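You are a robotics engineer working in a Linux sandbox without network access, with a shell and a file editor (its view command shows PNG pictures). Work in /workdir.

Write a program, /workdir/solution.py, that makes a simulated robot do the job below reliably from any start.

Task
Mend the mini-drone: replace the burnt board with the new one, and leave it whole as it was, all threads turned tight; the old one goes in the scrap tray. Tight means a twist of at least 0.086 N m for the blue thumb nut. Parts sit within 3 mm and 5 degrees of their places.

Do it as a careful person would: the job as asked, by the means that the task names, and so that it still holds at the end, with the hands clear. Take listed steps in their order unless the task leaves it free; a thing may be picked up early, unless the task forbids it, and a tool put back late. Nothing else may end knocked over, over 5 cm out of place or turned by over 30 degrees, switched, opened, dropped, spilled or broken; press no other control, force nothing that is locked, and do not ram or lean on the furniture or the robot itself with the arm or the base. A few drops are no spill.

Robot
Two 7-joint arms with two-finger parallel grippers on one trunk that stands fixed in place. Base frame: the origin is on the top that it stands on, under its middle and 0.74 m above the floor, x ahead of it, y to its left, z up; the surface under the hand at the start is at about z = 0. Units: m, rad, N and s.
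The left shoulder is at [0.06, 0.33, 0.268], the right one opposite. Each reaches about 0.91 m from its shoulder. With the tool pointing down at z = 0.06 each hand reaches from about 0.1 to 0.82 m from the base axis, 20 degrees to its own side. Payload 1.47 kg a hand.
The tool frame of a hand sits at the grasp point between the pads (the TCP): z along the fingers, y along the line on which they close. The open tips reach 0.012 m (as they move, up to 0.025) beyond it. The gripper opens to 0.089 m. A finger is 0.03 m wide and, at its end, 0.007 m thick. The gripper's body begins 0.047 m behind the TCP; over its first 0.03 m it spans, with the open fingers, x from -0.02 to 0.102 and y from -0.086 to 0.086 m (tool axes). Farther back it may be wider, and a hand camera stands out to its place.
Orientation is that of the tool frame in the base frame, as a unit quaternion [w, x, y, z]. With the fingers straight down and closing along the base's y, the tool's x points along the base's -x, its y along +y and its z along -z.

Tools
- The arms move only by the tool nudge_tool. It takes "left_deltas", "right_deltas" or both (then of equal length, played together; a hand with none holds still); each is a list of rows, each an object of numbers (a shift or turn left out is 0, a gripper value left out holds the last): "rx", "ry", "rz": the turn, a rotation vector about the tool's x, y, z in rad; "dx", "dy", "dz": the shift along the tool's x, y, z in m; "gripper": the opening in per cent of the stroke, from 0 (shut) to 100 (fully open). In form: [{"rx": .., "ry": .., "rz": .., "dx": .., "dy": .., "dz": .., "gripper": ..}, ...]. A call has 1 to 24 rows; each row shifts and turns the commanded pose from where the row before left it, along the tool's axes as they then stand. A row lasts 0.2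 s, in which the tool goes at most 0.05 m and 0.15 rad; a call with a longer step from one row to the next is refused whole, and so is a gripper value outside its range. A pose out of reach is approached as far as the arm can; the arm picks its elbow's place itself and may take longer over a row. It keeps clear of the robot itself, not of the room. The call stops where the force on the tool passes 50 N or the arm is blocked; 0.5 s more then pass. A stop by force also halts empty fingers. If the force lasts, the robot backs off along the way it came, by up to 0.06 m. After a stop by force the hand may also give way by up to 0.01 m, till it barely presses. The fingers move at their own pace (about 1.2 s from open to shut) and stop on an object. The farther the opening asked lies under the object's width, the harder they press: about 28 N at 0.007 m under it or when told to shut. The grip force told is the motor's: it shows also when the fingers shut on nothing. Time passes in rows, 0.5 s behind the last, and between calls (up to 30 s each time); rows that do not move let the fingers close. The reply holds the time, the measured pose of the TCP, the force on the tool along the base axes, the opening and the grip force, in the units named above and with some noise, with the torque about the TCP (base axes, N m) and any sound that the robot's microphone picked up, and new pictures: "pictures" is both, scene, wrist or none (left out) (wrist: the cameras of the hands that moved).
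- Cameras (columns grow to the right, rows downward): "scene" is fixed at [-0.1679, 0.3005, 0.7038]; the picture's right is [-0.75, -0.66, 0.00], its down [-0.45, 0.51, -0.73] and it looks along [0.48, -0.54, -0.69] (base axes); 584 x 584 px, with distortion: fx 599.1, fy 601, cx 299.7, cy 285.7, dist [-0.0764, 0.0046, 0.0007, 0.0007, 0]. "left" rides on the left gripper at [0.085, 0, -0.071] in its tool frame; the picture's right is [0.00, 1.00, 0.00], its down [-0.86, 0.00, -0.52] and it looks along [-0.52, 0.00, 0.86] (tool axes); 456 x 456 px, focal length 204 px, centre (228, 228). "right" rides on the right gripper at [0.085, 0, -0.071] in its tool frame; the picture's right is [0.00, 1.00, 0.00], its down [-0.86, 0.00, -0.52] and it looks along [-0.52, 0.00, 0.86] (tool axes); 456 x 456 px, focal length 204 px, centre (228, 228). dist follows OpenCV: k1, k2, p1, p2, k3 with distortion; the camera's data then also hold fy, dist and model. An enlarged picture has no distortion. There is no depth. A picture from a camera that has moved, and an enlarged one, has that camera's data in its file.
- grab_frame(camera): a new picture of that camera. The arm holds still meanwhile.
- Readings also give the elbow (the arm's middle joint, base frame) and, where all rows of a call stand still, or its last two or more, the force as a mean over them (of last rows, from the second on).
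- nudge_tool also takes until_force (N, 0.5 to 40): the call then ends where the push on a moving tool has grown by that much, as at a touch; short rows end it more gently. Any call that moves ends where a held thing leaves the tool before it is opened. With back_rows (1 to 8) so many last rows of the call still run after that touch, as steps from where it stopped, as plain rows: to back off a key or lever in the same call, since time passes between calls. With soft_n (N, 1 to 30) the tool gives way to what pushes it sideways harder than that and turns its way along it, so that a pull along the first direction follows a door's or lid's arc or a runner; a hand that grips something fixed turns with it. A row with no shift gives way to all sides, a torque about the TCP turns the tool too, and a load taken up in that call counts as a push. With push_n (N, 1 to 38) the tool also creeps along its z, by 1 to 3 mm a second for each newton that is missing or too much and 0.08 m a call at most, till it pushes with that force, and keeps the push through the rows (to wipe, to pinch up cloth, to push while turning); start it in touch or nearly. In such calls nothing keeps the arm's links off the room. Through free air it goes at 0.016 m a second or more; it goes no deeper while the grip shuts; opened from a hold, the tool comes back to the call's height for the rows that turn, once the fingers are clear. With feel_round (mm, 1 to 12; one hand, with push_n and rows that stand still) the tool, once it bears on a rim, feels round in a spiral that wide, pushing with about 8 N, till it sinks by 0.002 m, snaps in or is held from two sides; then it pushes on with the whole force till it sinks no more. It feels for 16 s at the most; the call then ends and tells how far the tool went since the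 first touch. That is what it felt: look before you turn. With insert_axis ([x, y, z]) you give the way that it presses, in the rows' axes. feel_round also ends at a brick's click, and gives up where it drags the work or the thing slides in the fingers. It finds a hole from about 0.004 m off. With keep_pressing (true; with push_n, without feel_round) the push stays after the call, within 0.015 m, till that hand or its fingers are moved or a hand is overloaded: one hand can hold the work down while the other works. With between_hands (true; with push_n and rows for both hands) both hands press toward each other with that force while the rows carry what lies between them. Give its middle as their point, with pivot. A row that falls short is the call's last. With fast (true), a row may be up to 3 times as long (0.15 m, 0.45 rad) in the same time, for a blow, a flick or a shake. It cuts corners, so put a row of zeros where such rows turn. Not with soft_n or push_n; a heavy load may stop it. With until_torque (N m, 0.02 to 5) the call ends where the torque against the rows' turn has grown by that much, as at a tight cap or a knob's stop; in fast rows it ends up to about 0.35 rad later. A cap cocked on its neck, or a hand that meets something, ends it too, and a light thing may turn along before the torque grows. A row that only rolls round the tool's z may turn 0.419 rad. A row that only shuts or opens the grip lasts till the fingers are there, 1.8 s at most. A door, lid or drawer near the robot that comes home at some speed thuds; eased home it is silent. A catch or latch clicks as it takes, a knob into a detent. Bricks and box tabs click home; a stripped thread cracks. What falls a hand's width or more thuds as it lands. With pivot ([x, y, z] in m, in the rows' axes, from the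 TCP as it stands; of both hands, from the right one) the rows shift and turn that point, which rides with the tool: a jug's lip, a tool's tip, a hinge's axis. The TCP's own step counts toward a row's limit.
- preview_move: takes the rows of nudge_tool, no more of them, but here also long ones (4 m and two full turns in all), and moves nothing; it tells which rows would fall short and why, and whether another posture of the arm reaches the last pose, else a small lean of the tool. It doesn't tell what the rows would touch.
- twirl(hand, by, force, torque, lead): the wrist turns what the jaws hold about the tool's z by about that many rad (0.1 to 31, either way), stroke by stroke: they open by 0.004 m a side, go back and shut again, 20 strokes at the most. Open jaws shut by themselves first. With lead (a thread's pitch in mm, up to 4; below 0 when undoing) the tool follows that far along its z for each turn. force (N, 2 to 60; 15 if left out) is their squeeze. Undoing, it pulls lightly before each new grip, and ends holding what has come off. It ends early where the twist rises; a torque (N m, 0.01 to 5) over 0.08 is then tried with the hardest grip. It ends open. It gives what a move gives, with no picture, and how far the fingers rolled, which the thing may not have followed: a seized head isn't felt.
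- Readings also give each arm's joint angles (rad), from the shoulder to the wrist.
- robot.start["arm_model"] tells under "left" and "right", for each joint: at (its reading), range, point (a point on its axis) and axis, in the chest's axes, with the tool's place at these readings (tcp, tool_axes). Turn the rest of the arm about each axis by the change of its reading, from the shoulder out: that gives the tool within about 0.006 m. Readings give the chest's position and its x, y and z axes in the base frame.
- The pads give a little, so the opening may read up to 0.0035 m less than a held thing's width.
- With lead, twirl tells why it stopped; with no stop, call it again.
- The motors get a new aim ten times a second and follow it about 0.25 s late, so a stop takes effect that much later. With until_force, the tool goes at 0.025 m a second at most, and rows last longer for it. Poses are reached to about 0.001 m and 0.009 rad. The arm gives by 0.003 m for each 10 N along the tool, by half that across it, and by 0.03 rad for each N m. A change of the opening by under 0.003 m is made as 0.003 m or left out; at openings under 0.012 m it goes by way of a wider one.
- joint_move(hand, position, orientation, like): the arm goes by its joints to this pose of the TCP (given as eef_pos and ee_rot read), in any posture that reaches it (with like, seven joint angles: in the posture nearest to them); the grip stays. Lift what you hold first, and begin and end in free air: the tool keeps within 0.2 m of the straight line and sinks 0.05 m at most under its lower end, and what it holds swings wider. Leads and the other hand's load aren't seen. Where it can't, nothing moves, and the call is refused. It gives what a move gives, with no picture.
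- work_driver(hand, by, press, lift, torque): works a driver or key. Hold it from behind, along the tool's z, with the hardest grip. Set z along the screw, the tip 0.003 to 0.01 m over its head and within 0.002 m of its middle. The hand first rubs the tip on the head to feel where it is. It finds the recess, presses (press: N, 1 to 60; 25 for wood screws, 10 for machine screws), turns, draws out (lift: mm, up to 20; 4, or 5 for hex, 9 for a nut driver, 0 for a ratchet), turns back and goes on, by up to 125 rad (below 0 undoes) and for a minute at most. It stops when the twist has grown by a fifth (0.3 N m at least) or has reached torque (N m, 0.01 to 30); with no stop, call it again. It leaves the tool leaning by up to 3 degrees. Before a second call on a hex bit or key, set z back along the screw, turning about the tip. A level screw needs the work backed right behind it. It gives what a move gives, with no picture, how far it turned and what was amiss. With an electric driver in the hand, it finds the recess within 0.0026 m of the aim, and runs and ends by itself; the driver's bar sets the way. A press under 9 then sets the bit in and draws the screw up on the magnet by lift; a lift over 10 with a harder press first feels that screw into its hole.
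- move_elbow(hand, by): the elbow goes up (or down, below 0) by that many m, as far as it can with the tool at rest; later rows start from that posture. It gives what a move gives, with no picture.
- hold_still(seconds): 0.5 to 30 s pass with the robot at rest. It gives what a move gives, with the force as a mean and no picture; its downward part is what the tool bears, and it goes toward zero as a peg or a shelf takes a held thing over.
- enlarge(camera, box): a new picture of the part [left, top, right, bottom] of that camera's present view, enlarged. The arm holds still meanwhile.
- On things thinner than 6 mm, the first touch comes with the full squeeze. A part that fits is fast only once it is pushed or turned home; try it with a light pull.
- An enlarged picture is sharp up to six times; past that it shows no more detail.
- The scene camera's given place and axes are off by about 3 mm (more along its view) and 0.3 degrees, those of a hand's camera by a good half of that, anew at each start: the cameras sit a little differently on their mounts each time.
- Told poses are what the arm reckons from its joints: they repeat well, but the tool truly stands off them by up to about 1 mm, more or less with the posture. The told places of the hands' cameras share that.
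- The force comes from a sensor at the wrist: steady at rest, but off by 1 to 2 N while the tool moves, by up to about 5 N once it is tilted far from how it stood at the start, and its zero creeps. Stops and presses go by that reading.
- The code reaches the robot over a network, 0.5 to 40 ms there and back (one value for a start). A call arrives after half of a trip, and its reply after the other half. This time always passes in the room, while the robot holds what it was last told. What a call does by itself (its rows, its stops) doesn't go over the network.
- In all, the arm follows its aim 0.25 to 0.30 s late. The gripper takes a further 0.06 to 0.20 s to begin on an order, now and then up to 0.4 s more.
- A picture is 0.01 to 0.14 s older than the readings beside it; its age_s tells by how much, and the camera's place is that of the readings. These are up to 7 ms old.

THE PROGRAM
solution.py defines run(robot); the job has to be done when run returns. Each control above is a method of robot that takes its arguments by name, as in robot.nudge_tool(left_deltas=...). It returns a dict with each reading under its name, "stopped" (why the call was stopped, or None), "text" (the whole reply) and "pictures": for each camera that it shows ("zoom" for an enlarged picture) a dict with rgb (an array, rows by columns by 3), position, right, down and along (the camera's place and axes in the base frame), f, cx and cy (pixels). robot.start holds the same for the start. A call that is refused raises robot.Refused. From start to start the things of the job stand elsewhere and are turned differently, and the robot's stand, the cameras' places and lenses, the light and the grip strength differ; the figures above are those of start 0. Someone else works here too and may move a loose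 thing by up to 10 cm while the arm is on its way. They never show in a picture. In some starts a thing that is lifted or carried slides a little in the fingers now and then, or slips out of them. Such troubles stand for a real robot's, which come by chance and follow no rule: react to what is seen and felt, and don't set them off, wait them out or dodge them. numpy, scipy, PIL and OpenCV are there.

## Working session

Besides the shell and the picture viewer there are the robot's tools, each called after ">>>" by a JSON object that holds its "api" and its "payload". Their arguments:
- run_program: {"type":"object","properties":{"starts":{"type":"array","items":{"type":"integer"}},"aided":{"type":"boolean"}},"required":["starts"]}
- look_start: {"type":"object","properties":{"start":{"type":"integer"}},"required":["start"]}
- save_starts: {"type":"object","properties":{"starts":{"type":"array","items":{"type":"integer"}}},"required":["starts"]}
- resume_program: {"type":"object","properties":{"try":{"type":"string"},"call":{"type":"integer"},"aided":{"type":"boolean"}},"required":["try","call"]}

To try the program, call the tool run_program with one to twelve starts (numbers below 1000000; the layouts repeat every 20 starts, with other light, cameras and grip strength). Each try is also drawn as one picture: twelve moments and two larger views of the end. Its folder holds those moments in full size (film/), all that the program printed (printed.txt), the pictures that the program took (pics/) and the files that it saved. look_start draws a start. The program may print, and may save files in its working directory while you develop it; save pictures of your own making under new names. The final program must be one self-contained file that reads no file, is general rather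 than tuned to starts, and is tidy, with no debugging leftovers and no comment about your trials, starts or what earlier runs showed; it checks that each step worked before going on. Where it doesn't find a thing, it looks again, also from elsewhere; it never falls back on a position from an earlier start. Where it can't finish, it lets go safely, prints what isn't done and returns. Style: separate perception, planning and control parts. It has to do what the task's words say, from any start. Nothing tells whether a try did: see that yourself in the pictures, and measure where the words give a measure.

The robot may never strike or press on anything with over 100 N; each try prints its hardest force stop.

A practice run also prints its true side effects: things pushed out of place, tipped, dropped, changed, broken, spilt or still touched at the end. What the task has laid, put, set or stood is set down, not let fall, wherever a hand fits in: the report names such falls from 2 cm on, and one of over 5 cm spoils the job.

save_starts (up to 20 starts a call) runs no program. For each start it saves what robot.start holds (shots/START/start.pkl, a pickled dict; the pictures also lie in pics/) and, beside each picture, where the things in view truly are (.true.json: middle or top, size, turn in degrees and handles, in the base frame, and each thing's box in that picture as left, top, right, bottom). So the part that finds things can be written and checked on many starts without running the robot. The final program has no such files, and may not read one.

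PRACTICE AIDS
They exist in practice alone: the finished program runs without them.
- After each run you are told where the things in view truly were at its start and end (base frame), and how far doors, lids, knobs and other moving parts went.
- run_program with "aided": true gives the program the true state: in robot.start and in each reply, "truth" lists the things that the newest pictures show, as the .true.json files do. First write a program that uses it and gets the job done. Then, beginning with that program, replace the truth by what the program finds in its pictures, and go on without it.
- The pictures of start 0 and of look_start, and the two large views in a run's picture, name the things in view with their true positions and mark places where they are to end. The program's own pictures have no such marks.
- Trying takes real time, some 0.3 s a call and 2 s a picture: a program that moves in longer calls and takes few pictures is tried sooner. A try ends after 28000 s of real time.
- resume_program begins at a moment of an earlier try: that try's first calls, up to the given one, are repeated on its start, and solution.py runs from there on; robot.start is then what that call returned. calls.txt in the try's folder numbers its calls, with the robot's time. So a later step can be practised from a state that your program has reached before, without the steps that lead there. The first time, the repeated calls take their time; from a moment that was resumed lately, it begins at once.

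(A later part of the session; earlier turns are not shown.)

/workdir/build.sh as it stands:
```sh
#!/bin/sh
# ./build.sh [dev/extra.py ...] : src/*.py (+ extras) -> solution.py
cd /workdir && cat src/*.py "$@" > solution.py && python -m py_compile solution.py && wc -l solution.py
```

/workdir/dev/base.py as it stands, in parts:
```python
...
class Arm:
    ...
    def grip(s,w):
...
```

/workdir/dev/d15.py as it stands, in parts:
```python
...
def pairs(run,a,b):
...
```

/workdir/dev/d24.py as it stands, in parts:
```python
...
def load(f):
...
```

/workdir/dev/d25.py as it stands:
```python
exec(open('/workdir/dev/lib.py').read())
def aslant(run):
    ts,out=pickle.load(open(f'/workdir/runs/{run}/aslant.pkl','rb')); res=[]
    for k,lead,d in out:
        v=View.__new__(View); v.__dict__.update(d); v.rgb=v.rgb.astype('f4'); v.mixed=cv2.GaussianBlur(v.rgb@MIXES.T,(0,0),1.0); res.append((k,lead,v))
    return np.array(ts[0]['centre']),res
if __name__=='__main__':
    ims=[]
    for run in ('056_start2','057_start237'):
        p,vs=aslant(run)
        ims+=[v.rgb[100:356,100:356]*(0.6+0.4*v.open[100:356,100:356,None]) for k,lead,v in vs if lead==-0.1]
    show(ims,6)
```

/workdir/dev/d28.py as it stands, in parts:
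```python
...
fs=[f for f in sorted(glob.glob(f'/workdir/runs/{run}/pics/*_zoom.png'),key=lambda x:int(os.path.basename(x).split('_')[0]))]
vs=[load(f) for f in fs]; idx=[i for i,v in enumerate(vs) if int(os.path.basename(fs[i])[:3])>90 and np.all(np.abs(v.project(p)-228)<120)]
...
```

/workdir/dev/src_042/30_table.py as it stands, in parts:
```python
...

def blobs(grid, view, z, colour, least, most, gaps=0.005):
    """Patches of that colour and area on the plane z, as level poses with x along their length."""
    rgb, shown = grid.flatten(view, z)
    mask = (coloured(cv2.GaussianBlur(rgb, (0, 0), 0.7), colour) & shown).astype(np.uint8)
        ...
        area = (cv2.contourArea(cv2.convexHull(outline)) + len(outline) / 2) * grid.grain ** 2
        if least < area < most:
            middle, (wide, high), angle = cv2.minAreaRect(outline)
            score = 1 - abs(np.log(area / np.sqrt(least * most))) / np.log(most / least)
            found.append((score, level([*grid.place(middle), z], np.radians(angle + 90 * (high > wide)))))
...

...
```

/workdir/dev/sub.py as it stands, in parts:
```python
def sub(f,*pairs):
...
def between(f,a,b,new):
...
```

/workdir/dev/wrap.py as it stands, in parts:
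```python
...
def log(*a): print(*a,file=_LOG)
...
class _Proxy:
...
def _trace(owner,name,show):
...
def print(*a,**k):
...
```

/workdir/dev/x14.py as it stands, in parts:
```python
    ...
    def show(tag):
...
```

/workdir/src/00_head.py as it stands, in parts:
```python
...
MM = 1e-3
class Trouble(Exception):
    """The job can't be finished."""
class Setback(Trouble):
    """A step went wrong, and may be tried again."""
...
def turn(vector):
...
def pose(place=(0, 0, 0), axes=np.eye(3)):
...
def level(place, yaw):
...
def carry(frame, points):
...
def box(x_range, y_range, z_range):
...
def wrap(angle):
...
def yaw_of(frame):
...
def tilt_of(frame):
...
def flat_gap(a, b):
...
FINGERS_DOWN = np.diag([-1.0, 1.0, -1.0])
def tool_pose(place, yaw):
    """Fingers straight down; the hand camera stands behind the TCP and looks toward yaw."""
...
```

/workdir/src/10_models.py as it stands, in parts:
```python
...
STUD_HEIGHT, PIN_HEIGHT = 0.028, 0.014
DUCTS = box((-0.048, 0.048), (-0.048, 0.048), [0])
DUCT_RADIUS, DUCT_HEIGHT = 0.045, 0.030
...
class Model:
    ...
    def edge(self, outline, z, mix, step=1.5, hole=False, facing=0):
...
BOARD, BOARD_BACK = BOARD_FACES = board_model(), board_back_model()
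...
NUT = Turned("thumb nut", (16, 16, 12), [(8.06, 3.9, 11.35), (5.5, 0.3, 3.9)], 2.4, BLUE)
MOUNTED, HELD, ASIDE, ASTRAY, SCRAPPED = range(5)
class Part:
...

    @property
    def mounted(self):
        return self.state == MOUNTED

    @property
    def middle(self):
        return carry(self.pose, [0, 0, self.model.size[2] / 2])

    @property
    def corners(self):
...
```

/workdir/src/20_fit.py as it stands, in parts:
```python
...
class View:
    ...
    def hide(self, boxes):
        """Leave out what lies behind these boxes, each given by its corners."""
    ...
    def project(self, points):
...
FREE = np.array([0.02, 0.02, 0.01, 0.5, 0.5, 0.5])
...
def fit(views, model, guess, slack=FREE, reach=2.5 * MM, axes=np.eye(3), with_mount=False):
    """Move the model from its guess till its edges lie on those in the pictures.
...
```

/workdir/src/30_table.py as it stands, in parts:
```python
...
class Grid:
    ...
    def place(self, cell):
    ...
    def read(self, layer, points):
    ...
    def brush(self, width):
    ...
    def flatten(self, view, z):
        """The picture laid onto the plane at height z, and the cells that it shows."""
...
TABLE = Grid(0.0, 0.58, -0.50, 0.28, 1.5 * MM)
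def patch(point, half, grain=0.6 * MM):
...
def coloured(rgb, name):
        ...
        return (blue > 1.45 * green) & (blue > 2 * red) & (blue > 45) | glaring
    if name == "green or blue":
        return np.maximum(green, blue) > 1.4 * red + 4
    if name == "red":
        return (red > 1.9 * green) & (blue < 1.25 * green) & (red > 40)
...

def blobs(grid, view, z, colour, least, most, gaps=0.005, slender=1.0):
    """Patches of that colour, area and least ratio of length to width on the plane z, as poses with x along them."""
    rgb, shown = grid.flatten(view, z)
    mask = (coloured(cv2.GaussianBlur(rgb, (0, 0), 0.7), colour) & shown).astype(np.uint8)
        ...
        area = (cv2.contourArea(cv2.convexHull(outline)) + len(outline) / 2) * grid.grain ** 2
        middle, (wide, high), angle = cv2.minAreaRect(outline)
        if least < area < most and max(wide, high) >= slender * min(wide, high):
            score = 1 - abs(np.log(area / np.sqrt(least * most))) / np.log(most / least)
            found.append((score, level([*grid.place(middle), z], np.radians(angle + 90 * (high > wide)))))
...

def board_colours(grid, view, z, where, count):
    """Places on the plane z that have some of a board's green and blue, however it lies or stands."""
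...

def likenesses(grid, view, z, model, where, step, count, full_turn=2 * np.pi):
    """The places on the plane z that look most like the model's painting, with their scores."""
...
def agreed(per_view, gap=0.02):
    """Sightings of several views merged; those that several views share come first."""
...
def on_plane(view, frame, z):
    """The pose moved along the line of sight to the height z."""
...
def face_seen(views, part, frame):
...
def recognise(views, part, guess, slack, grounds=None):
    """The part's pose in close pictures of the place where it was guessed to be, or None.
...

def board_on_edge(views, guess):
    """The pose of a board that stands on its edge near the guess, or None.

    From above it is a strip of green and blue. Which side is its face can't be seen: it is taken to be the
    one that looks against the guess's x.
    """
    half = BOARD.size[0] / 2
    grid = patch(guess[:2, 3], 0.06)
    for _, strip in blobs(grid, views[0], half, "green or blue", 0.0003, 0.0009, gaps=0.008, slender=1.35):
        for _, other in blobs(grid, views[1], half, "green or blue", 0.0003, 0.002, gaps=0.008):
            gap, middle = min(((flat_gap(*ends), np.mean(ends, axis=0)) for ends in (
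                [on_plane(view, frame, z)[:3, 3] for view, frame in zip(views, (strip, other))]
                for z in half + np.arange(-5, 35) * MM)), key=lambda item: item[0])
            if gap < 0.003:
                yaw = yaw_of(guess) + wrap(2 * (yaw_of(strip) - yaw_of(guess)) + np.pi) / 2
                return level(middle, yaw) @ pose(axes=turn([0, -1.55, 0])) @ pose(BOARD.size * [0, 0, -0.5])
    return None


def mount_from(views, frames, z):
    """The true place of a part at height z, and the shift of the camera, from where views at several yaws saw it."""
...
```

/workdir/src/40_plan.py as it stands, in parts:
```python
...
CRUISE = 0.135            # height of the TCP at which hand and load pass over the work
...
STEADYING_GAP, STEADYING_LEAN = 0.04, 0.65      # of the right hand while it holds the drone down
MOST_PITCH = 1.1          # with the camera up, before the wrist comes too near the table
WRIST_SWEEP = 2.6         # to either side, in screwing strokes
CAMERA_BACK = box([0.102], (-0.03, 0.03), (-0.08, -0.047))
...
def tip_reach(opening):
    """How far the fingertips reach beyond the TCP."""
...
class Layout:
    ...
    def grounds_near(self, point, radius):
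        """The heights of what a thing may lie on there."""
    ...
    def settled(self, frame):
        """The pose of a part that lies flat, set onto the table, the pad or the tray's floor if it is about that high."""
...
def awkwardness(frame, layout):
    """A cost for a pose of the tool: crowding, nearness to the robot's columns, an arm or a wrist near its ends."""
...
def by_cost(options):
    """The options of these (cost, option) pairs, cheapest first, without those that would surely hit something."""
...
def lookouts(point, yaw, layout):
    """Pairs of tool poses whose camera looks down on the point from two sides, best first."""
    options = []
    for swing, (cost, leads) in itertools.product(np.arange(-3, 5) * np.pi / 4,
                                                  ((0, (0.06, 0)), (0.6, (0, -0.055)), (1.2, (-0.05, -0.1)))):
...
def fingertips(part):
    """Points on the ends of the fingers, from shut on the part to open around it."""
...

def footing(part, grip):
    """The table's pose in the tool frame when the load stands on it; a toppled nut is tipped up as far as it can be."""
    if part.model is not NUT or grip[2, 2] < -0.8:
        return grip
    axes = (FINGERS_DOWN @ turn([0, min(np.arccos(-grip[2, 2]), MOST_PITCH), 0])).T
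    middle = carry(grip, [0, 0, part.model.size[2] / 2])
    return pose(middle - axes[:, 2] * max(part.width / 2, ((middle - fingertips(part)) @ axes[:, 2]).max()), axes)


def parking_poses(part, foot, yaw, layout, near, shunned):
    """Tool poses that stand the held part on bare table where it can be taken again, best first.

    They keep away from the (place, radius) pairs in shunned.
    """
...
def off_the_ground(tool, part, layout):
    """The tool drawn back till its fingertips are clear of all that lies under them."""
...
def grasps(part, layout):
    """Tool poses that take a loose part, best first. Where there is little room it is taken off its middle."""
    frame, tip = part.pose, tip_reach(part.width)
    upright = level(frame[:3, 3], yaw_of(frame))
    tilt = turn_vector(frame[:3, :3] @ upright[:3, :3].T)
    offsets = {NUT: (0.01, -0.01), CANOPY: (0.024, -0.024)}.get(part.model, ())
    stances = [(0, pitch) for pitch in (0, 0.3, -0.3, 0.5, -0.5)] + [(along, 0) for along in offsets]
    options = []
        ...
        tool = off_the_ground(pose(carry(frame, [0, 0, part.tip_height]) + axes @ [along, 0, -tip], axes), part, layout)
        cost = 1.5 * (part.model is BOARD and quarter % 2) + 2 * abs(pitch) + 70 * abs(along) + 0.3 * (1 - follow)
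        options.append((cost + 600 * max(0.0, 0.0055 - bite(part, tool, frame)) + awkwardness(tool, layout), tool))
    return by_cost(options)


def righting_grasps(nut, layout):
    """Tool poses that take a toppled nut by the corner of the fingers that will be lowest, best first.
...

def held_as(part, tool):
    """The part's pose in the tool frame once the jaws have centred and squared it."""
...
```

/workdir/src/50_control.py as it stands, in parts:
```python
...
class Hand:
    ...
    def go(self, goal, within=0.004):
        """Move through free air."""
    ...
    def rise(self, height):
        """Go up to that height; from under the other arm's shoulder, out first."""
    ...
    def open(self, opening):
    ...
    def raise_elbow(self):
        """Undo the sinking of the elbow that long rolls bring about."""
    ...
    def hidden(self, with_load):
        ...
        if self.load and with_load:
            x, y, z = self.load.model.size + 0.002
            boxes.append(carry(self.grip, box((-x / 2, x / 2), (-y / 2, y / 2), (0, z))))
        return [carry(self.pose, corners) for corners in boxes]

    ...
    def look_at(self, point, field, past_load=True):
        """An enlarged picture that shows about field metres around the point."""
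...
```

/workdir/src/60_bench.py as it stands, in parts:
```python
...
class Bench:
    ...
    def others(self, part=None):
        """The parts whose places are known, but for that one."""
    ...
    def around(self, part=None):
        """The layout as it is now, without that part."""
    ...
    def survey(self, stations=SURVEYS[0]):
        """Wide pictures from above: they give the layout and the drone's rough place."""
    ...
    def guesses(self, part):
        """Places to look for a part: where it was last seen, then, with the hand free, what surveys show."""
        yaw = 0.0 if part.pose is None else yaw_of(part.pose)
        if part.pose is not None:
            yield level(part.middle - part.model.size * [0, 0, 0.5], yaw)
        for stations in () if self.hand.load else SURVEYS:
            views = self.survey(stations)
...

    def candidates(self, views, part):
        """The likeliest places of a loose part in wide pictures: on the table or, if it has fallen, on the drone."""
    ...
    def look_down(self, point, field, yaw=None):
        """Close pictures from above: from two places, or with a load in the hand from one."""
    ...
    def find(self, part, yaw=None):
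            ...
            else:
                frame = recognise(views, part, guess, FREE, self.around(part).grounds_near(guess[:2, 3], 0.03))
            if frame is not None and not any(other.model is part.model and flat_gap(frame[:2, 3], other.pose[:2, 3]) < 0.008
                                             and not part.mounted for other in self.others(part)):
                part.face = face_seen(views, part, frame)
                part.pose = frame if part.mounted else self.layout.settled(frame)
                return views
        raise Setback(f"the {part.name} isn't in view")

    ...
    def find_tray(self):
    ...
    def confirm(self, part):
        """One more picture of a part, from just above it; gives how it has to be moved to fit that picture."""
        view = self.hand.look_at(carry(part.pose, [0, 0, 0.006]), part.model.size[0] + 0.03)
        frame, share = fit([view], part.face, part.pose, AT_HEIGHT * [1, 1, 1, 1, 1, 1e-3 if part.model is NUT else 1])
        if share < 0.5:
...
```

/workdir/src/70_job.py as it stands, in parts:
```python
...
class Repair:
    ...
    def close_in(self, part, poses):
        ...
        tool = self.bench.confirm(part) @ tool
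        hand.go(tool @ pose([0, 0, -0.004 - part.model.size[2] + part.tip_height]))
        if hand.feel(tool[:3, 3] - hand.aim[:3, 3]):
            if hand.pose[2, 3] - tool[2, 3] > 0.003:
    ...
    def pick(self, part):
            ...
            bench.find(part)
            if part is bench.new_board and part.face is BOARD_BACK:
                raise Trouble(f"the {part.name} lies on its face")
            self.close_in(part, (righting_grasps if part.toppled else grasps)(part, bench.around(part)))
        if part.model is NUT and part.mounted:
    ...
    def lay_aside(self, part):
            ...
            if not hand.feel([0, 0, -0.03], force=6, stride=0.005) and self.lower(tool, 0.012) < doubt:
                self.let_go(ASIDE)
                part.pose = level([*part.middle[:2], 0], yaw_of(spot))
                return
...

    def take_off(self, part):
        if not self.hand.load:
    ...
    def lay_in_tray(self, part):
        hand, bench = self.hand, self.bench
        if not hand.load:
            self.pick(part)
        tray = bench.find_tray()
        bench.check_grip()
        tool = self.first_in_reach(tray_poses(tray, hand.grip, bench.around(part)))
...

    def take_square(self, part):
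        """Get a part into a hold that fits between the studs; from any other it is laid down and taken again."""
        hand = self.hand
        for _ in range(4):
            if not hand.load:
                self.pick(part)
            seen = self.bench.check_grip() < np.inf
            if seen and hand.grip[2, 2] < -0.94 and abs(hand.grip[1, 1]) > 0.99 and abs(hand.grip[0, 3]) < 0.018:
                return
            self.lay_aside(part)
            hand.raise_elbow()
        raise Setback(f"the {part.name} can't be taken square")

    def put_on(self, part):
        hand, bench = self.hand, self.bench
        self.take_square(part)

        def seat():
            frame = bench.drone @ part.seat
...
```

View /workdir/view/a.png

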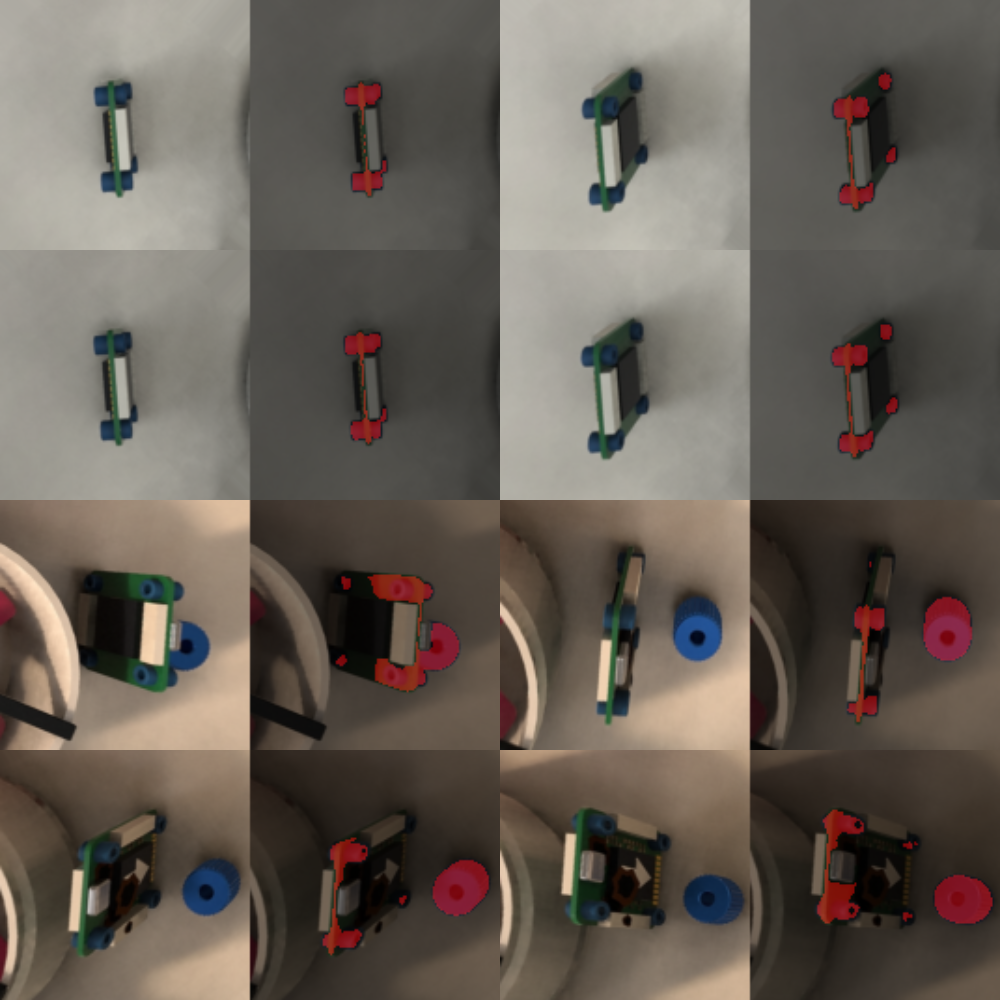

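```bash
cd /workdir/dev && cat > ed.py <<'E'
from sub import *
between('src/30_table.py','def board_colours(','def likenesses(','')
between('src/30_table.py','def board_on_edge(','def mount_from(','''def board_on_edge(views, guess):
    """The pose of a board that stands on its edge near the guess, or None.

    From above, its upper edge is a strip of green and blue. Which side is its face can't be seen:
    it is taken to be the one that looks against the guess's x.
    """
    grid, top = patch(guess[:2, 3], 0.06), BOARD.size[0] - 0.003
    for (_, strip), (_, again) in itertools.product(
            blobs(grid, views[0], top, "green or blue", 0.0002, 0.0009, gaps=0.003, slender=1.5),
            blobs(grid, views[1], top, "green or blue", 0.0002, 0.0015, gaps=0.003)):
        gap, z = min((flat_gap(on_plane(views[0], strip, z)[:2, 3], on_plane(views[1], again, z)[:2, 3]), z)
                     for z in np.arange(70) * MM)
        if gap < 0.005 and z > 0.018:
            middle = on_plane(views[0], strip, max(z, top))[:3, 3] - [0, 0, top - BOARD.size[0] / 2]
            yaw = yaw_of(guess) + wrap(2 * (yaw_of(strip) - yaw_of(guess)) + np.pi) / 2
            return level(middle, yaw) @ pose(axes=turn([0, -1.55, 0])) @ pose(BOARD.size * [0, 0, -0.5])
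    return None


''')
sub('src/10_models.py',
'''    @property
    def corners(self):
        x, y, z = self.model.size
        return box((-x / 2, x / 2), (-y / 2, y / 2), (0, z))
''','''    def corners(self, margin=0.0):
        x, y, z = self.model.size + margin
        return box((-x / 2, x / 2), (-y / 2, y / 2), (0, z))
''')
sub('src/50_control.py',
'''            x, y, z = self.load.model.size + 0.002
            boxes.append(carry(self.grip, box((-x / 2, x / 2), (-y / 2, y / 2), (0, z))))
''','''            boxes.append(carry(self.grip, self.load.corners(0.002)))
''')
between('src/40_plan.py','def footing(','def parking_poses(','''def footing(part, grip):
    """The table's pose in the tool frame when the load stands on it; one that is held askew is tipped up as far as it can be."""
    top = grip[:3, 2] * (-1 if part.face_down else 1)
    if top[2] < -0.8 or part.model is not NUT and abs(top[0]) < 0.25:
        return grip
    lean = np.arccos(-top[2]) * (1 if part.model is NUT else np.sign(top[0]))
    axes = (FINGERS_DOWN @ turn([0, np.clip(lean, *PITCH_RANGE), 0])).T
    middle = carry(grip, [0, 0, part.model.size[2] / 2])
    ends = np.vstack([carry(grip, part.corners()), fingertips(part)])
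    return pose(middle - axes[:, 2] * ((middle - ends) @ axes[:, 2]).max(), axes)


''')
between('src/40_plan.py','def righting_grasps(','def held_as(','''def righting_grasps(part, layout):
    """Tool poses that take a toppled part by the corner of the fingers that will be lowest, best first.

    A nut comes up in one go if its top faces the camera; any other hold only moves it on.
    """
    top = part.pose[:3, 2]
    on_side = top[2] > -0.7
    swings = (0, np.pi) + (0.3, -0.3) * (part.model is NUT) if on_side else np.arange(24) * np.pi / 12
    options = []
    for swing, along in itertools.product(swings, (0.007, 0.011)):
        tool = tool_pose(part.middle + [0, 0, tip_reach(part.width) - 0.006], np.arctan2(-top[1], -top[0]) + swing)
        clear = off_the_ground(tool @ pose([along, 0, 0]), part, layout)
        options.append((on_side * abs(swing) + 50 * along + 600 * (clear - tool)[2, 3] + awkwardness(clear, layout), clear))
    return by_cost(options)


''')
sub('src/40_plan.py',
'''MOST_PITCH = 1.1          # with the camera up, before the wrist comes too near the table
''','''PITCH_RANGE = (-0.45, 1.1)      # of the tool, before the camera or the wrist comes too near the table
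''',
'''    """Tool poses that take a loose part, best first. Where there is little room it is taken off its middle."""
''','''    """Tool poses that take a loose part, best first.

    Where there is little room it is taken off its middle. A board that has to be turned over is taken
    with the camera down, so that the tool can tip it onto its edge.
    """
''',
'''    options = []
    for quarter, follow, (along, pitch) in''','''    if part.face_down:
        stances = [(-0.009, PITCH_RANGE[0]), (0, 0.3), (0, 0)]
    options = []
    for quarter, follow, (along, pitch) in''',
'''        cost = 1.5 * (part.model is BOARD and quarter % 2) + 2 * abs(pitch) + 70 * abs(along) + 0.3 * (1 - follow)
''','''        cost = 1.5 * (part.model is BOARD and quarter % 2) + 2 * abs(pitch) + 70 * abs(along) + 0.3 * (1 - follow)
        cost += 4 * (part.face_down and pitch >= 0)
''')
sub('src/60_bench.py',
'''        """Places to look for a part: where it was last seen, then, with the hand free, what surveys show."""
        yaw = 0.0 if part.pose is None else yaw_of(part.pose)
        if part.pose is not None:
            yield level(part.middle - part.model.size * [0, 0, 0.5], yaw)
''','''        """Places to look for a part: where it was last seen and near there, then, with the hand free, what surveys show."""
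        yaw = 0.0 if part.pose is None else yaw_of(part.pose)
        if part.pose is not None:
            yield level(part.middle - part.model.size * [0, 0, 0.5], yaw)
        if part.fallen_board:
            yield from (level([*place, 0], yaw) for place in self.colours_near(part))
''',
'''    def candidates(self''','''    def hide_others(self, views, part):
        for view in views:
            view.hide([carry(other.pose, other.corners(0.005)) for other in self.others(part)])
        return views

    def colours_near(self, part):
        """The nearest places to where a board fell that show its green and blue, however it lies or stands."""
        views = self.hide_others(self.look_down(np.r_[part.pose[:2, 3], 0.12], 0.2), part)
        grid = patch(part.pose[:2, 3], 0.16, 0.8 * MM)
        found = agreed([blobs(grid, view, 0.015, "green or blue", 0.00005, 0.002, gaps=0.02) for view in views])
        return by_cost([(flat_gap(frame[:2, 3], part.pose[:2, 3]), frame[:2, 3]) for _, frame in found
                        if not TABLE.read(self.layout.bulk, frame[:2, 3])])[:3]

    def candidates(self''',
'''                frame = recognise(views, part, guess, FREE, self.around(part).grounds_near(guess[:2, 3], 0.03))
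''','''                frame = recognise(views, part, guess, FREE, self.around(part).grounds_near(guess[:2, 3], 0.03))
            if frame is None and views and part.fallen_board:
                frame = board_on_edge(self.hide_others(views, part), guess)
''',
'''                part.face = face_seen(views, part, frame)
                part.pose = frame if part.mounted else self.layout.settled(frame)
''','''                part.pose = frame if part.mounted else self.layout.settled(frame)
                part.face = part.model if part.toppled else face_seen(views, part, frame)
''',
'''        view = self.hand.look_at(carry(part.pose, [0, 0, 0.006]), part.model.size[0] + 0.03)
        frame, share = fit([view], part.face''','''        if part.fallen_board and part.toppled:
            return np.eye(4)
        view = self.hand.look_at(carry(part.pose, [0, 0, 0.006]), part.model.size[0] + 0.03)
        frame, share = fit([view], part.face''')
sub('src/10_models.py',
'''    @property
    def faces(self):
        """The sides that may be uppermost."""
        return BOARD_FACES if self.model is BOARD and self.state == ASTRAY else (self.face,)
''','''    @property
    def fallen_board(self):
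        return self.model is BOARD and self.state == ASTRAY

    @property
    def faces(self):
        """The sides that may be uppermost."""
        return BOARD_FACES if self.fallen_board else (self.face,)
''')
sub('src/70_job.py',
'''        hand.go(tool @ pose([0, 0, -0.004 - part.model.size[2] + part.tip_height]))
''','''        height = 0.7 * part.width if part.toppled else part.model.size[2] - part.tip_height      # over the fingertips
        hand.go(tool @ pose([0, 0, -0.004 - height]))
''',
'''            if part is bench.new_board and part.face is BOARD_BACK:
                raise Trouble(f"the {part.name} lies on its face")
''','',
'''                self.let_go(ASIDE)
''','''                tipped = part.model is BOARD and tilt_of(hand.pose @ hand.grip) > 0.2
                self.let_go(ASTRAY if tipped else ASIDE)
''',
'''        if not hand.load:
            self.pick(part)
        tray = bench.find_tray()
''','''        self.take_square(part)
        tray = bench.find_tray()
''',
'''    def take_square(self, part):
        """Get a part into a hold that fits between the studs; from any other it is laid down and taken again."""
        hand = self.hand
        for _ in range(4):
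            if not hand.load:
                self.pick(part)
            seen = self.bench.check_grip() < np.inf
            if seen and hand.grip[2, 2] < -0.94 and abs(hand.grip[1, 1]) > 0.99 and abs(hand.grip[0, 3]) < 0.018:
                return
            self.lay_aside(part)
            hand.raise_elbow()
        raise Setback(f"the {part.name} can't be taken square")

''','',
'''    def take_off(self, part):''','''    def take_square(self, part):
        """Get a part into a hold that fits between the studs; from any other it is laid down and taken again."""
        hand = self.hand
        for _ in range(5):
            if not hand.load:
                self.pick(part)
            square = self.bench.check_grip() < np.inf and hand.grip[2, 2] < -0.94 and abs(hand.grip[1, 1]) > 0.99
            if square and abs(hand.grip[0, 3]) < 0.018 and not part.face_down:
                return
            self.lay_aside(part)
            hand.raise_elbow()
        raise Setback(f"the {part.name} can't be taken square")

    def take_off(self, part):''')
E
python ed.py && cd .. && grep -n MOST_PITCH src/*; python dev/d28.py
```

```text
101_zoom.png None
119_zoom.png None
150_zoom.png None
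171_zoom.png None
181_zoom.png None
217_zoom.png None
243_zoom.png None
253_zoom.png None
287_zoom.png None
```

```bash
cd /workdir && cat >> dev/d28.py <<'E'
p=np.array([.222,-.164,.017]); i=idx[0]
for i in idx[:6]:
    v=vs[i]; print(fs[i][-12:],v.eye,[(round(q,2),P(f)) for q,f in blobs(patch(p,0.06),v,0.031,"green or blue",0.00002,0.0015,gaps=0.003)])
    g=patch(p,0.06); rgb,shown=g.flatten(v,0.031); m=(coloured(cv2.GaussianBlur(rgb,(0,0),0.7),'green or blue')&shown).astype('u1'); m=cv2.morphologyEx(m,cv2.MORPH_CLOSE,g.brush(0.003))
    print([ (np.round(np.array(cv2.minAreaRect(o)[1])*0.6,1),round(cv2.contourArea(cv2.convexHull(o))*.36)) for o in cv2.findContours(m,cv2.RETR_EXTERNAL,cv2.CHAIN_APPROX_NONE)[0]])
E
python dev/d28.py | tail -12
```

```text
101_zoom.png [ 0.24 -0.18  0.18] [(np.float64(0.79), '[222.01 -149.50 31.00] y155.0 t0.0'), (np.float64(0.78), '[219.60 -173.90 31.00] y0.0 t0.0')]
[(array([ 6.9, 11.7]), 60), (array([1.8, 0. ]), 0), (array([9.6, 7.8]), 58)]
103_zoom.png [ 0.28 -0.23  0.18] [(np.float64(0.93), '[221.97 -154.98 31.00] y98.7 t0.0'), (np.float64(0.83), '[219.15 -174.05 31.00] y135.0 t0.0')]
[(array([3.6, 2.4]), 6), (array([ 9.2, 20.5]), 113), (array([ 8.9, 11. ]), 73), (array([4.2, 3. ]), 10)]
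119_zoom.png [ 0.24 -0.18  0.19] [(np.float64(0.88), '[221.46 -151.22 31.00] y116.6 t0.0'), (np.float64(0.78), '[219.30 -173.90 31.00] y180.0 t0.0')]
[(array([ 8.9, 12.1]), 89), (array([1.8, 0. ]), 0), (array([ 7.8, 10.2]), 58)]
121_zoom.png [ 0.28 -0.22  0.19] [(np.float64(0.84), '[221.65 -151.03 31.00] y111.0 t0.0'), (np.float64(0.84), '[219.76 -174.01 31.00] y145.0 t0.0')]
[(array([ 8.8, 11.5]), 75), (array([2.4, 4.2]), 8), (array([6.6, 0. ]), 0), (array([ 9.9, 10.3]), 75), (array([3.6, 2.4]), 8)]
150_zoom.png [ 0.23 -0.18  0.19] [(np.float64(0.84), '[221.55 -151.28 31.00] y114.8 t0.0'), (np.float64(0.76), '[219.30 -174.20 31.00] y153.4 t0.0')]
[(array([ 8.6, 12.2]), 77), (array([ 7.2, 10.2]), 55)]
152_zoom.png [ 0.28 -0.22  0.19] [(np.float64(0.85), '[219.97 -161.30 31.00] y87.1 t0.0')]
[(array([2.5, 3.8]), 7), (array([33. , 10.3]), 305), (array([3.6, 2.4]), 8)]
```

```bash
cd /workdir/dev && cat > ed.py <<'E'
from sub import *
between('src/30_table.py','def board_on_edge(','def mount_from(','''def board_on_edge(views, guess):
    """The pose of a board that stands on its edge near the guess, by its two upper grommets, or None.

    Which side is its face can't be seen from above: it is taken to be the one that looks against the guess's x.
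    """
    spots = [blobs(patch(guess[:2, 3], 0.06), view, 0.03, "dull blue", 0.00002, 0.00014, gaps=0.003) for view in views]
    grommets = []
    for (_, spot), (_, again) in itertools.product(*spots):
        gap, z = min((flat_gap(on_plane(views[0], spot, z)[:2, 3], on_plane(views[1], again, z)[:2, 3]), z)
                     for z in np.arange(70) * MM)
        if gap < 0.002 and z > 0.02:
            grommets.append(on_plane(views[0], spot, z)[:3, 3])
    for a, b in itertools.combinations(sorted(grommets, key=lambda place: -place[2]), 2):
        if abs(flat_gap(a, b) - GROMMET_SPAN) < 0.003 and a[2] - b[2] < 0.008:
            middle = (a + b - [0, 0, GROMMET_SPAN]) / 2
            middle[2] = max(middle[2], BOARD.size[0] / 2)
            yaw = yaw_of(guess) + wrap(2 * (np.arctan2(a[0] - b[0], b[1] - a[1]) - yaw_of(guess))) / 2
            return level(middle, yaw) @ pose(axes=turn([0, -1.55, 0])) @ pose(BOARD.size * [0, 0, -0.5])
    return None


''')
sub('src/30_table.py',
'''    if name == "green or blue":
        return np.maximum(green, blue) > 1.4 * red + 4
''','''    if name == "dull blue":
        return (blue > 1.4 * red + 4) & (blue > 1.05 * green)
    if name == "green or blue":
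        return np.maximum(green, blue) > 1.4 * red + 4
''',
'''def blobs(grid, view, z, colour, least, most, gaps=0.005, slender=1.0):
    """Patches of that colour, area and least ratio of length to width on the plane z, as poses with x along them."""
''','''def blobs(grid, view, z, colour, least, most, gaps=0.005):
    """Patches of that colour and area on the plane z, as level poses with x along their length."""
''',
'''        middle, (wide, high), angle = cv2.minAreaRect(outline)
        if least < area < most and max(wide, high) >= slender * min(wide, high):
''','''        if least < area < most:
            middle, (wide, high), angle = cv2.minAreaRect(outline)
''')
sub('src/10_models.py','''DUCTS = box(''','''GROMMET_SPAN = 0.0255     # along a board's edge
DUCTS = box(''')
E
python ed.py && cd .. && cat > dev/d30.py <<'E'
exec(open('/workdir/dev/d24.py').read().split("if __name__")[0])
exec(open('/workdir/dev/d25.py').read().split("if __name__")[0])
run='041_start2'; p=np.array([.222,-.164,.017])
fs=[f for f in sorted(glob.glob(f'/workdir/runs/{run}/pics/*_zoom.png'),key=lambda x:int(os.path.basename(x).split('_')[0]))]
vs=[load(f) for f in fs]; idx=[i for i,v in enumerate(vs) if int(os.path.basename(fs[i])[:3])>90 and np.all(np.abs(v.project(p)-228)<120)]
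for i in idx[::2]:
    F=board_on_edge(vs[i:i+2],level([.22,-.16,0],0.3))
    print(fs[i][-12:],None if F is None else ((carry(F,[0,0,.0045])-p)*1e3,F[:3,2]))
for run in ('056_start2','057_start237'):
    p,vv=aslant(run)
    for k in range(8):
        pair=[v for lead in (-0.05,-0.1) for kk,l,v in vv if kk==k and l==lead]
        if len(pair)==2:
            F=board_on_edge(pair,level(p,0.3)); print(run,k,None if F is None else ((carry(F,[0,0,.0045])-p)*1e3,F[:3,2]))
# false alarms on all consecutive close pairs of ordinary runs
n=bad=0
for r in sorted(glob.glob('/workdir/runs/055_*'))+sorted(glob.glob('/workdir/runs/042_*'))[:5]:
    fs=sorted(glob.glob(r+'/pics/*_zoom.png'),key=lambda x:int(os.path.basename(x).split('_')[0])); prev=None
    for f in fs:
        v=load(f)
        if prev is not None and 0.045<flat_gap(v.eye,prev.eye)<0.07 and abs(v.eye[2]-prev.eye[2])<0.005:
            ray=v.camera[:3,:3]@np.r_[(227.5-v.centre)/v.focal,1]; g=v.eye+ray*(0.01-v.eye[2])/ray[2]
            F=board_on_edge([prev,v],level(g,0)); n+=1
            if F is not None: bad+=1; print(f,carry(F,[0,0,.0045])*1e3)
        prev=v
print(n,bad)
E
python dev/d30.py
```

```text
101_zoom.png (array([-1.41,  1.24,  2.75]), array([-1.  ,  0.09,  0.02]))
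119_zoom.png (array([-1.27,  1.35,  2.75]), array([-0.99,  0.11,  0.02]))
150_zoom.png (array([-1.92,  2.15,  0.75]), array([-1.  ,  0.08,  0.02]))
171_zoom.png (array([-1.24,  1.47,  2.75]), array([-0.99,  0.13,  0.02]))
181_zoom.png (array([-1.1 ,  1.47,  2.75]), array([-0.99,  0.11,  0.02]))
217_zoom.png (array([-2.02,  1.5 ,  1.75]), array([-1.  ,  0.1 ,  0.02]))
243_zoom.png (array([-1.34,  0.71,  3.25]), array([-1.  ,  0.1 ,  0.02]))
253_zoom.png (array([-0.76,  1.24,  3.75]), array([-0.99,  0.11,  0.02]))
287_zoom.png (array([-2.42,  1.68,  0.75]), array([-1.  ,  0.06,  0.02]))
056_start2 2 (array([-0.36,  2.19,  1.75]), array([-1.  ,  0.08,  0.02]))
056_start2 3 None
056_start2 4 None
056_start2 5 (array([-1.92, -2.57,  0.25]), array([-0.99,  0.1 ,  0.02]))
056_start2 7 (array([ 7.08, -4.37,  0.  ]), array([-1.  ,  0.08,  0.02]))
057_start237 0 (array([-3.72,  0.02,  1.75]), array([-0.99, -0.11,  0.02]))
057_start237 1 None
057_start237 2 (array([-0.54, -1.17,  3.25]), array([-1.  , -0.08,  0.02]))
057_start237 3 (array([-4.29,  3.09,  0.  ]), array([-1.  , -0.02,  0.02]))
057_start237 4 (array([ 1.59, -0.26,  0.75]), array([-1.  , -0.02,  0.02]))
057_start237 5 None
057_start237 7 None
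/workdir/runs/055_start226/pics/209_zoom.png [ 250.99 -100.31   29.25]
/workdir/runs/055_start226/pics/282_zoom.png [ 225.82 -100.7    29.25]
/workdir/runs/055_start227/pics/210_zoom.png [270.72 -99.86  28.25]
/workdir/runs/055_start227/pics/283_zoom.png [ 266.97 -125.29   28.25]
/workdir/runs/055_start228/pics/232_zoom.png [ 276.36 -131.48   26.75]
/workdir/runs/055_start228/pics/304_zoom.png [ 278.63 -132.78   25.25]
/workdir/runs/055_start229/pics/210_zoom.png [ 192.85 -165.15   27.25]
/workdir/runs/055_start229/pics/327_zoom.png [ 218.02 -161.48   27.75]
/workdir/runs/055_start230/pics/212_zoom.png [ 242.59 -111.98   26.25]
/workdir/runs/055_start230/pics/285_zoom.png [ 258.68 -122.13   27.25]
/workdir/runs/055_start231/pics/211_zoom.png [ 254.27 -114.5    29.25]
/workdir/runs/055_start231/pics/283_zoom.png [ 279.76 -114.9    27.75]
/workdir/runs/055_start232/pics/209_zoom.png [ 217.77 -121.58   29.75]
/workdir/runs/055_start232/pics/280_zoom.png [ 242.5  -120.09   30.75]
/workdir/runs/055_start233/pics/212_zoom.png [ 187.94 -105.29   25.25]
/workdir/runs/055_start233/pics/283_zoom.png [ 204.28 -115.28   27.75]
/workdir/runs/055_start234/pics/209_zoom.png [ 291.85 -116.4    26.25]
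/workdir/runs/055_start234/pics/307_zoom.png [ 278.47 -131.72   27.25]
/workdir/runs/055_start235/pics/210_zoom.png [ 209.98 -144.29   27.25]
/workdir/runs/055_start235/pics/282_zoom.png [ 222.57 -156.01   27.75]
/workdir/runs/055_start236/pics/210_zoom.png [ 252.85 -116.09   26.75]
/workdir/runs/055_start236/pics/283_zoom.png [ 253.73 -114.52   27.25]
/workdir/runs/055_start237/pics/209_zoom.png [ 201.97 -125.83   28.25]
/workdir/runs/055_start237/pics/333_zoom.png [ 313.19 -183.45   20.25]
/workdir/runs/042_start214/pics/209_zoom.png [ 289.95 -114.28   25.75]
/workdir/runs/042_start214/pics/281_zoom.png [ 289.22 -115.97   24.75]
/workdir/runs/042_start215/pics/210_zoom.png [ 210.15 -136.87   30.25]
/workdir/runs/042_start215/pics/235_zoom.png [ 198.09 -153.21   29.25]
/workdir/runs/042_start215/pics/266_zoom.png [ 198.92 -152.71   30.25]
/workdir/runs/042_start215/pics/290_zoom.png [ 199.66 -153.1    31.25]
/workdir/runs/042_start215/pics/321_zoom.png [ 200.01 -153.31   31.25]
/workdir/runs/042_start215/pics/345_zoom.png [ 199.4  -154.24   30.75]
/workdir/runs/042_start215/pics/353_zoom.png [ 215.78 -163.67   32.25]
/workdir/runs/042_start215/pics/355_zoom.png [ 199.72 -154.18   30.25]
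/workdir/runs/042_start215/pics/385_zoom.png [ 208.48 -138.65   29.25]
/workdir/runs/042_start215/pics/409_zoom.png [ 214.02 -163.73   29.75]
/workdir/runs/042_start216/pics/210_zoom.png [ 239.39 -105.58   27.75]
/workdir/runs/042_start216/pics/283_zoom.png [ 254.52 -114.85   26.75]
/workdir/runs/042_start217/pics/209_zoom.png [ 189.94 -117.24   29.25]
/workdir/runs/042_start217/pics/280_zoom.png [ 182.35 -127.76   29.25]
/workdir/runs/042_start218/pics/210_zoom.png [ 284.51 -108.66   32.75]
/workdir/runs/042_start218/pics/281_zoom.png [ 270.51 -119.17   30.75]
396 42
```

```bash
cd /workdir/dev && cat > ed.py <<'E'
from sub import *
sub('src/30_table.py',
'''    for a, b in itertools.combinations(sorted(grommets, key=lambda place: -place[2]), 2):
        if abs(flat_gap(a, b) - GROMMET_SPAN) < 0.003 and a[2] - b[2] < 0.008:
            middle = (a + b - [0, 0, GROMMET_SPAN]) / 2
            middle[2] = max(middle[2], BOARD.size[0] / 2)
            yaw = yaw_of(guess) + wrap(2 * (np.arctan2(a[0] - b[0], b[1] - a[1]) - yaw_of(guess))) / 2
            return level(middle, yaw) @ pose(axes=turn([0, -1.55, 0])) @ pose(BOARD.size * [0, 0, -0.5])
    return None
''','''    pairs = [(a, b) for a, b in itertools.combinations(grommets, 2)
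             if abs(flat_gap(a, b) - GROMMET_SPAN) < 0.003 and abs(a[2] - b[2]) < 0.008]
    if len(pairs) != 1:
        return None
    a, b = pairs[0]
    middle = (a + b - [0, 0, GROMMET_SPAN]) / 2
    middle[2] = max(middle[2], BOARD.size[0] / 2)
    yaw = yaw_of(guess) + wrap(2 * (np.arctan2(a[0] - b[0], b[1] - a[1]) - yaw_of(guess))) / 2
    return level(middle, yaw) @ pose(axes=turn([0, -1.55, 0])) @ pose(BOARD.size * [0, 0, -0.5])
''')
E
python ed.py && cd .. && python dev/d30.py; sed -n 1,30p runs/055_start237/calls.txt | tr '\n' ';'
```

```text
101_zoom.png (array([-1.41,  1.24,  2.75]), array([-1.  ,  0.09,  0.02]))
119_zoom.png (array([-1.27,  1.35,  2.75]), array([-0.99,  0.11,  0.02]))
150_zoom.png (array([-1.92,  2.15,  0.75]), array([-1.  ,  0.08,  0.02]))
171_zoom.png (array([-1.24,  1.47,  2.75]), array([-0.99,  0.13,  0.02]))
181_zoom.png (array([-1.1 ,  1.47,  2.75]), array([-0.99,  0.11,  0.02]))
217_zoom.png (array([-2.02,  1.5 ,  1.75]), array([-1.  ,  0.1 ,  0.02]))
243_zoom.png (array([-1.34,  0.71,  3.25]), array([-1.  ,  0.1 ,  0.02]))
253_zoom.png (array([-0.76,  1.24,  3.75]), array([-0.99,  0.11,  0.02]))
287_zoom.png (array([-2.42,  1.68,  0.75]), array([-1.  ,  0.06,  0.02]))
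056_start2 2 (array([-0.36,  2.19,  1.75]), array([-1.  ,  0.08,  0.02]))
056_start2 3 None
056_start2 4 None
056_start2 5 (array([-1.92, -2.57,  0.25]), array([-0.99,  0.1 ,  0.02]))
056_start2 7 (array([ 7.08, -4.37,  0.  ]), array([-1.  ,  0.08,  0.02]))
057_start237 0 (array([-3.72,  0.02,  1.75]), array([-0.99, -0.11,  0.02]))
057_start237 1 None
057_start237 2 (array([-0.54, -1.17,  3.25]), array([-1.  , -0.08,  0.02]))
057_start237 3 (array([-4.29,  3.09,  0.  ]), array([-1.  , -0.02,  0.02]))
057_start237 4 (array([ 1.59, -0.26,  0.75]), array([-1.  , -0.02,  0.02]))
057_start237 5 None
057_start237 7 None
/workdir/runs/055_start237/pics/333_zoom.png [ 313.19 -183.45   20.25]
396 1
1 1.1 s hold_still;2 1.1 s grab_frame;3 1.9 s move_elbow;4 5.3 s joint_move;5 9.0 s nudge_tool;6 9.0 s grab_frame;7 12.7 s nudge_tool;8 12.7 s grab_frame;9 16.5 s preview_move;10 19.9 s nudge_tool;11 19.9 s enlarge;12 21.8 s nudge_tool;13 21.8 s enlarge;14 23.8 s nudge_tool;15 23.9 s enlarge;16 27.8 s nudge_tool;17 27.8 s enlarge;18 31.7 s nudge_tool;19 31.7 s enlarge;20 33.0 s move_elbow;21 33.1 s preview_move;22 35.2 s nudge_tool;23 35.2 s enlarge;24 37.1 s nudge_tool;25 37.1 s enlarge;26 37.3 s preview_move;27 39.0 s nudge_tool;28 43.5 s nudge_tool;29 44.5 s hold_still;30 44.5 s enlarge;
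```

```bash
cd /workdir && cat > dev/x17.py <<'E'

def run(robot):
    robot=_Proxy(robot); repair=Repair(robot); hand,bench=repair.hand,repair.bench
    repair.helper.stowed=True
    fell=hand.pose[:2,3].copy(); hand.rise(CRUISE)
    for part,place,yaw in ((bench.canopy,[0.347,-0.08],-233),(bench.nuts[0],[0.337,-0.175],0),(bench.nuts[1],[0.19,0.024],0)):
        part.state,part.pose=ASIDE,level([*place,0],np.radians(yaw))
    part=bench.old_board; part.state,part.pose=ASTRAY,level([*fell,0],0.3)
    bench.survey(); hand.mount=np.full(6,1e-6)
    la=repair.lay_aside
    def truth(name):
        r=robot.grab_frame(camera='left')
        return [(np.round(np.array(t['centre'])*1e3).tolist(),t['yaw'],t['tilt']) for t in r['truth'] if t['name']==name]
    def lay(p):
        la(p); print('  laid',p.state,truth(p.name),_N[0])
    repair.lay_aside=lay
    for k in range(3):
        try:
            if k: repair.back_off()
            hand.raise_elbow(); repair.scrap(part); print('scrapped',_N[0]); break
        except (Trouble,robot.Refused) as t: print(t,_N[0])
    repair.finish()
E
cat >> dev/wrap.py <<'E'
_trace(Bench,'colours_near',lambda a,r:[(f*1e3).round().tolist() for f in r])
_edge=board_on_edge
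def board_on_edge(views,guess):
    F=_edge(views,guess); log('    on_edge',None if F is None else (carry(F,[0,0,.0045])*1e3,F[:3,2])); return F
E
./build.sh dev/wrap.py dev/x17.py
```

```text
2084 solution.py
```

>>> {"api": "resume_program", "payload": {"try": "055_start237", "call": 192, "aided": true}}

```text
start 237: the program ran to its end; ended at 547 s after 92 calls; force stops 0; side effects: none; picture: runs/058_start237/film.png
truly, at the start (base frame, m): ducted frame middle [0.189, -0.127, 0.03], turned -86.0 degrees; new board middle [0.161, 0.077, 0.005], turned -124.0 degrees; drone canopy middle [0.19, -0.127, 0.043], turned -86.0 degrees; blue thumb nut middle [0.159, -0.129, 0.059], turned -86.0 degrees; blue thumb nut middle [0.221, -0.125, 0.059], turned -86.0 degrees; burnt board middle [0.19, -0.127, 0.038], turned -86.0 degrees; scrap tray top [0.28, -0.3, 0.004], turned -93.0 degrees; mini-drone leaflet middle [0.582, -0.128, 0.133], turned -93.0 degrees; scrap tray middle [0.28, -0.3, 0.011], turned -93.0 degrees; spares pad middle [0.28, 0.06, 0.004], turned -86.0 degrees; lithium cell middle [0.379, 0.193, 0.041], turned -90.0 degrees; lithium cell middle [0.431, 0.193, 0.041], turned -90.0 degrees; lithium cell middle [0.379, 0.245, 0.041], turned -90.0 degrees; lithium cell middle [0.431, 0.245, 0.041], turned -90.0 degrees; red socket cap middle [0.293, 0.21, 0.014], turned -90.0 degrees; brass thumb nut middle [0.237, 0.21, 0.012], turned 90.0 degrees
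truly, at the end (base frame, m): ducted frame middle [0.188, -0.128, 0.03], turned -83.0 degrees; new board middle [0.161, 0.077, 0.005], turned -124.0 degrees; blue thumb nut middle [0.337, -0.175, 0.006], turned 17.0 degrees; blue thumb nut middle [0.19, 0.024, 0.006], turned -8.0 degrees; burnt board middle [0.279, -0.3, 0.009], turned 87.0 degrees; scrap tray top [0.28, -0.3, 0.004], turned -93.0 degrees; scrap tray middle [0.28, -0.3, 0.011], turned -93.0 degrees; mini-drone leaflet middle [0.582, -0.128, 0.133], turned -93.0 degrees; spares pad middle [0.28, 0.06, 0.004], turned -86.0 degrees
  laid 3 [([379.0, -227.0, 5.0], 154.0, 180)] 53
scrapped 88
```

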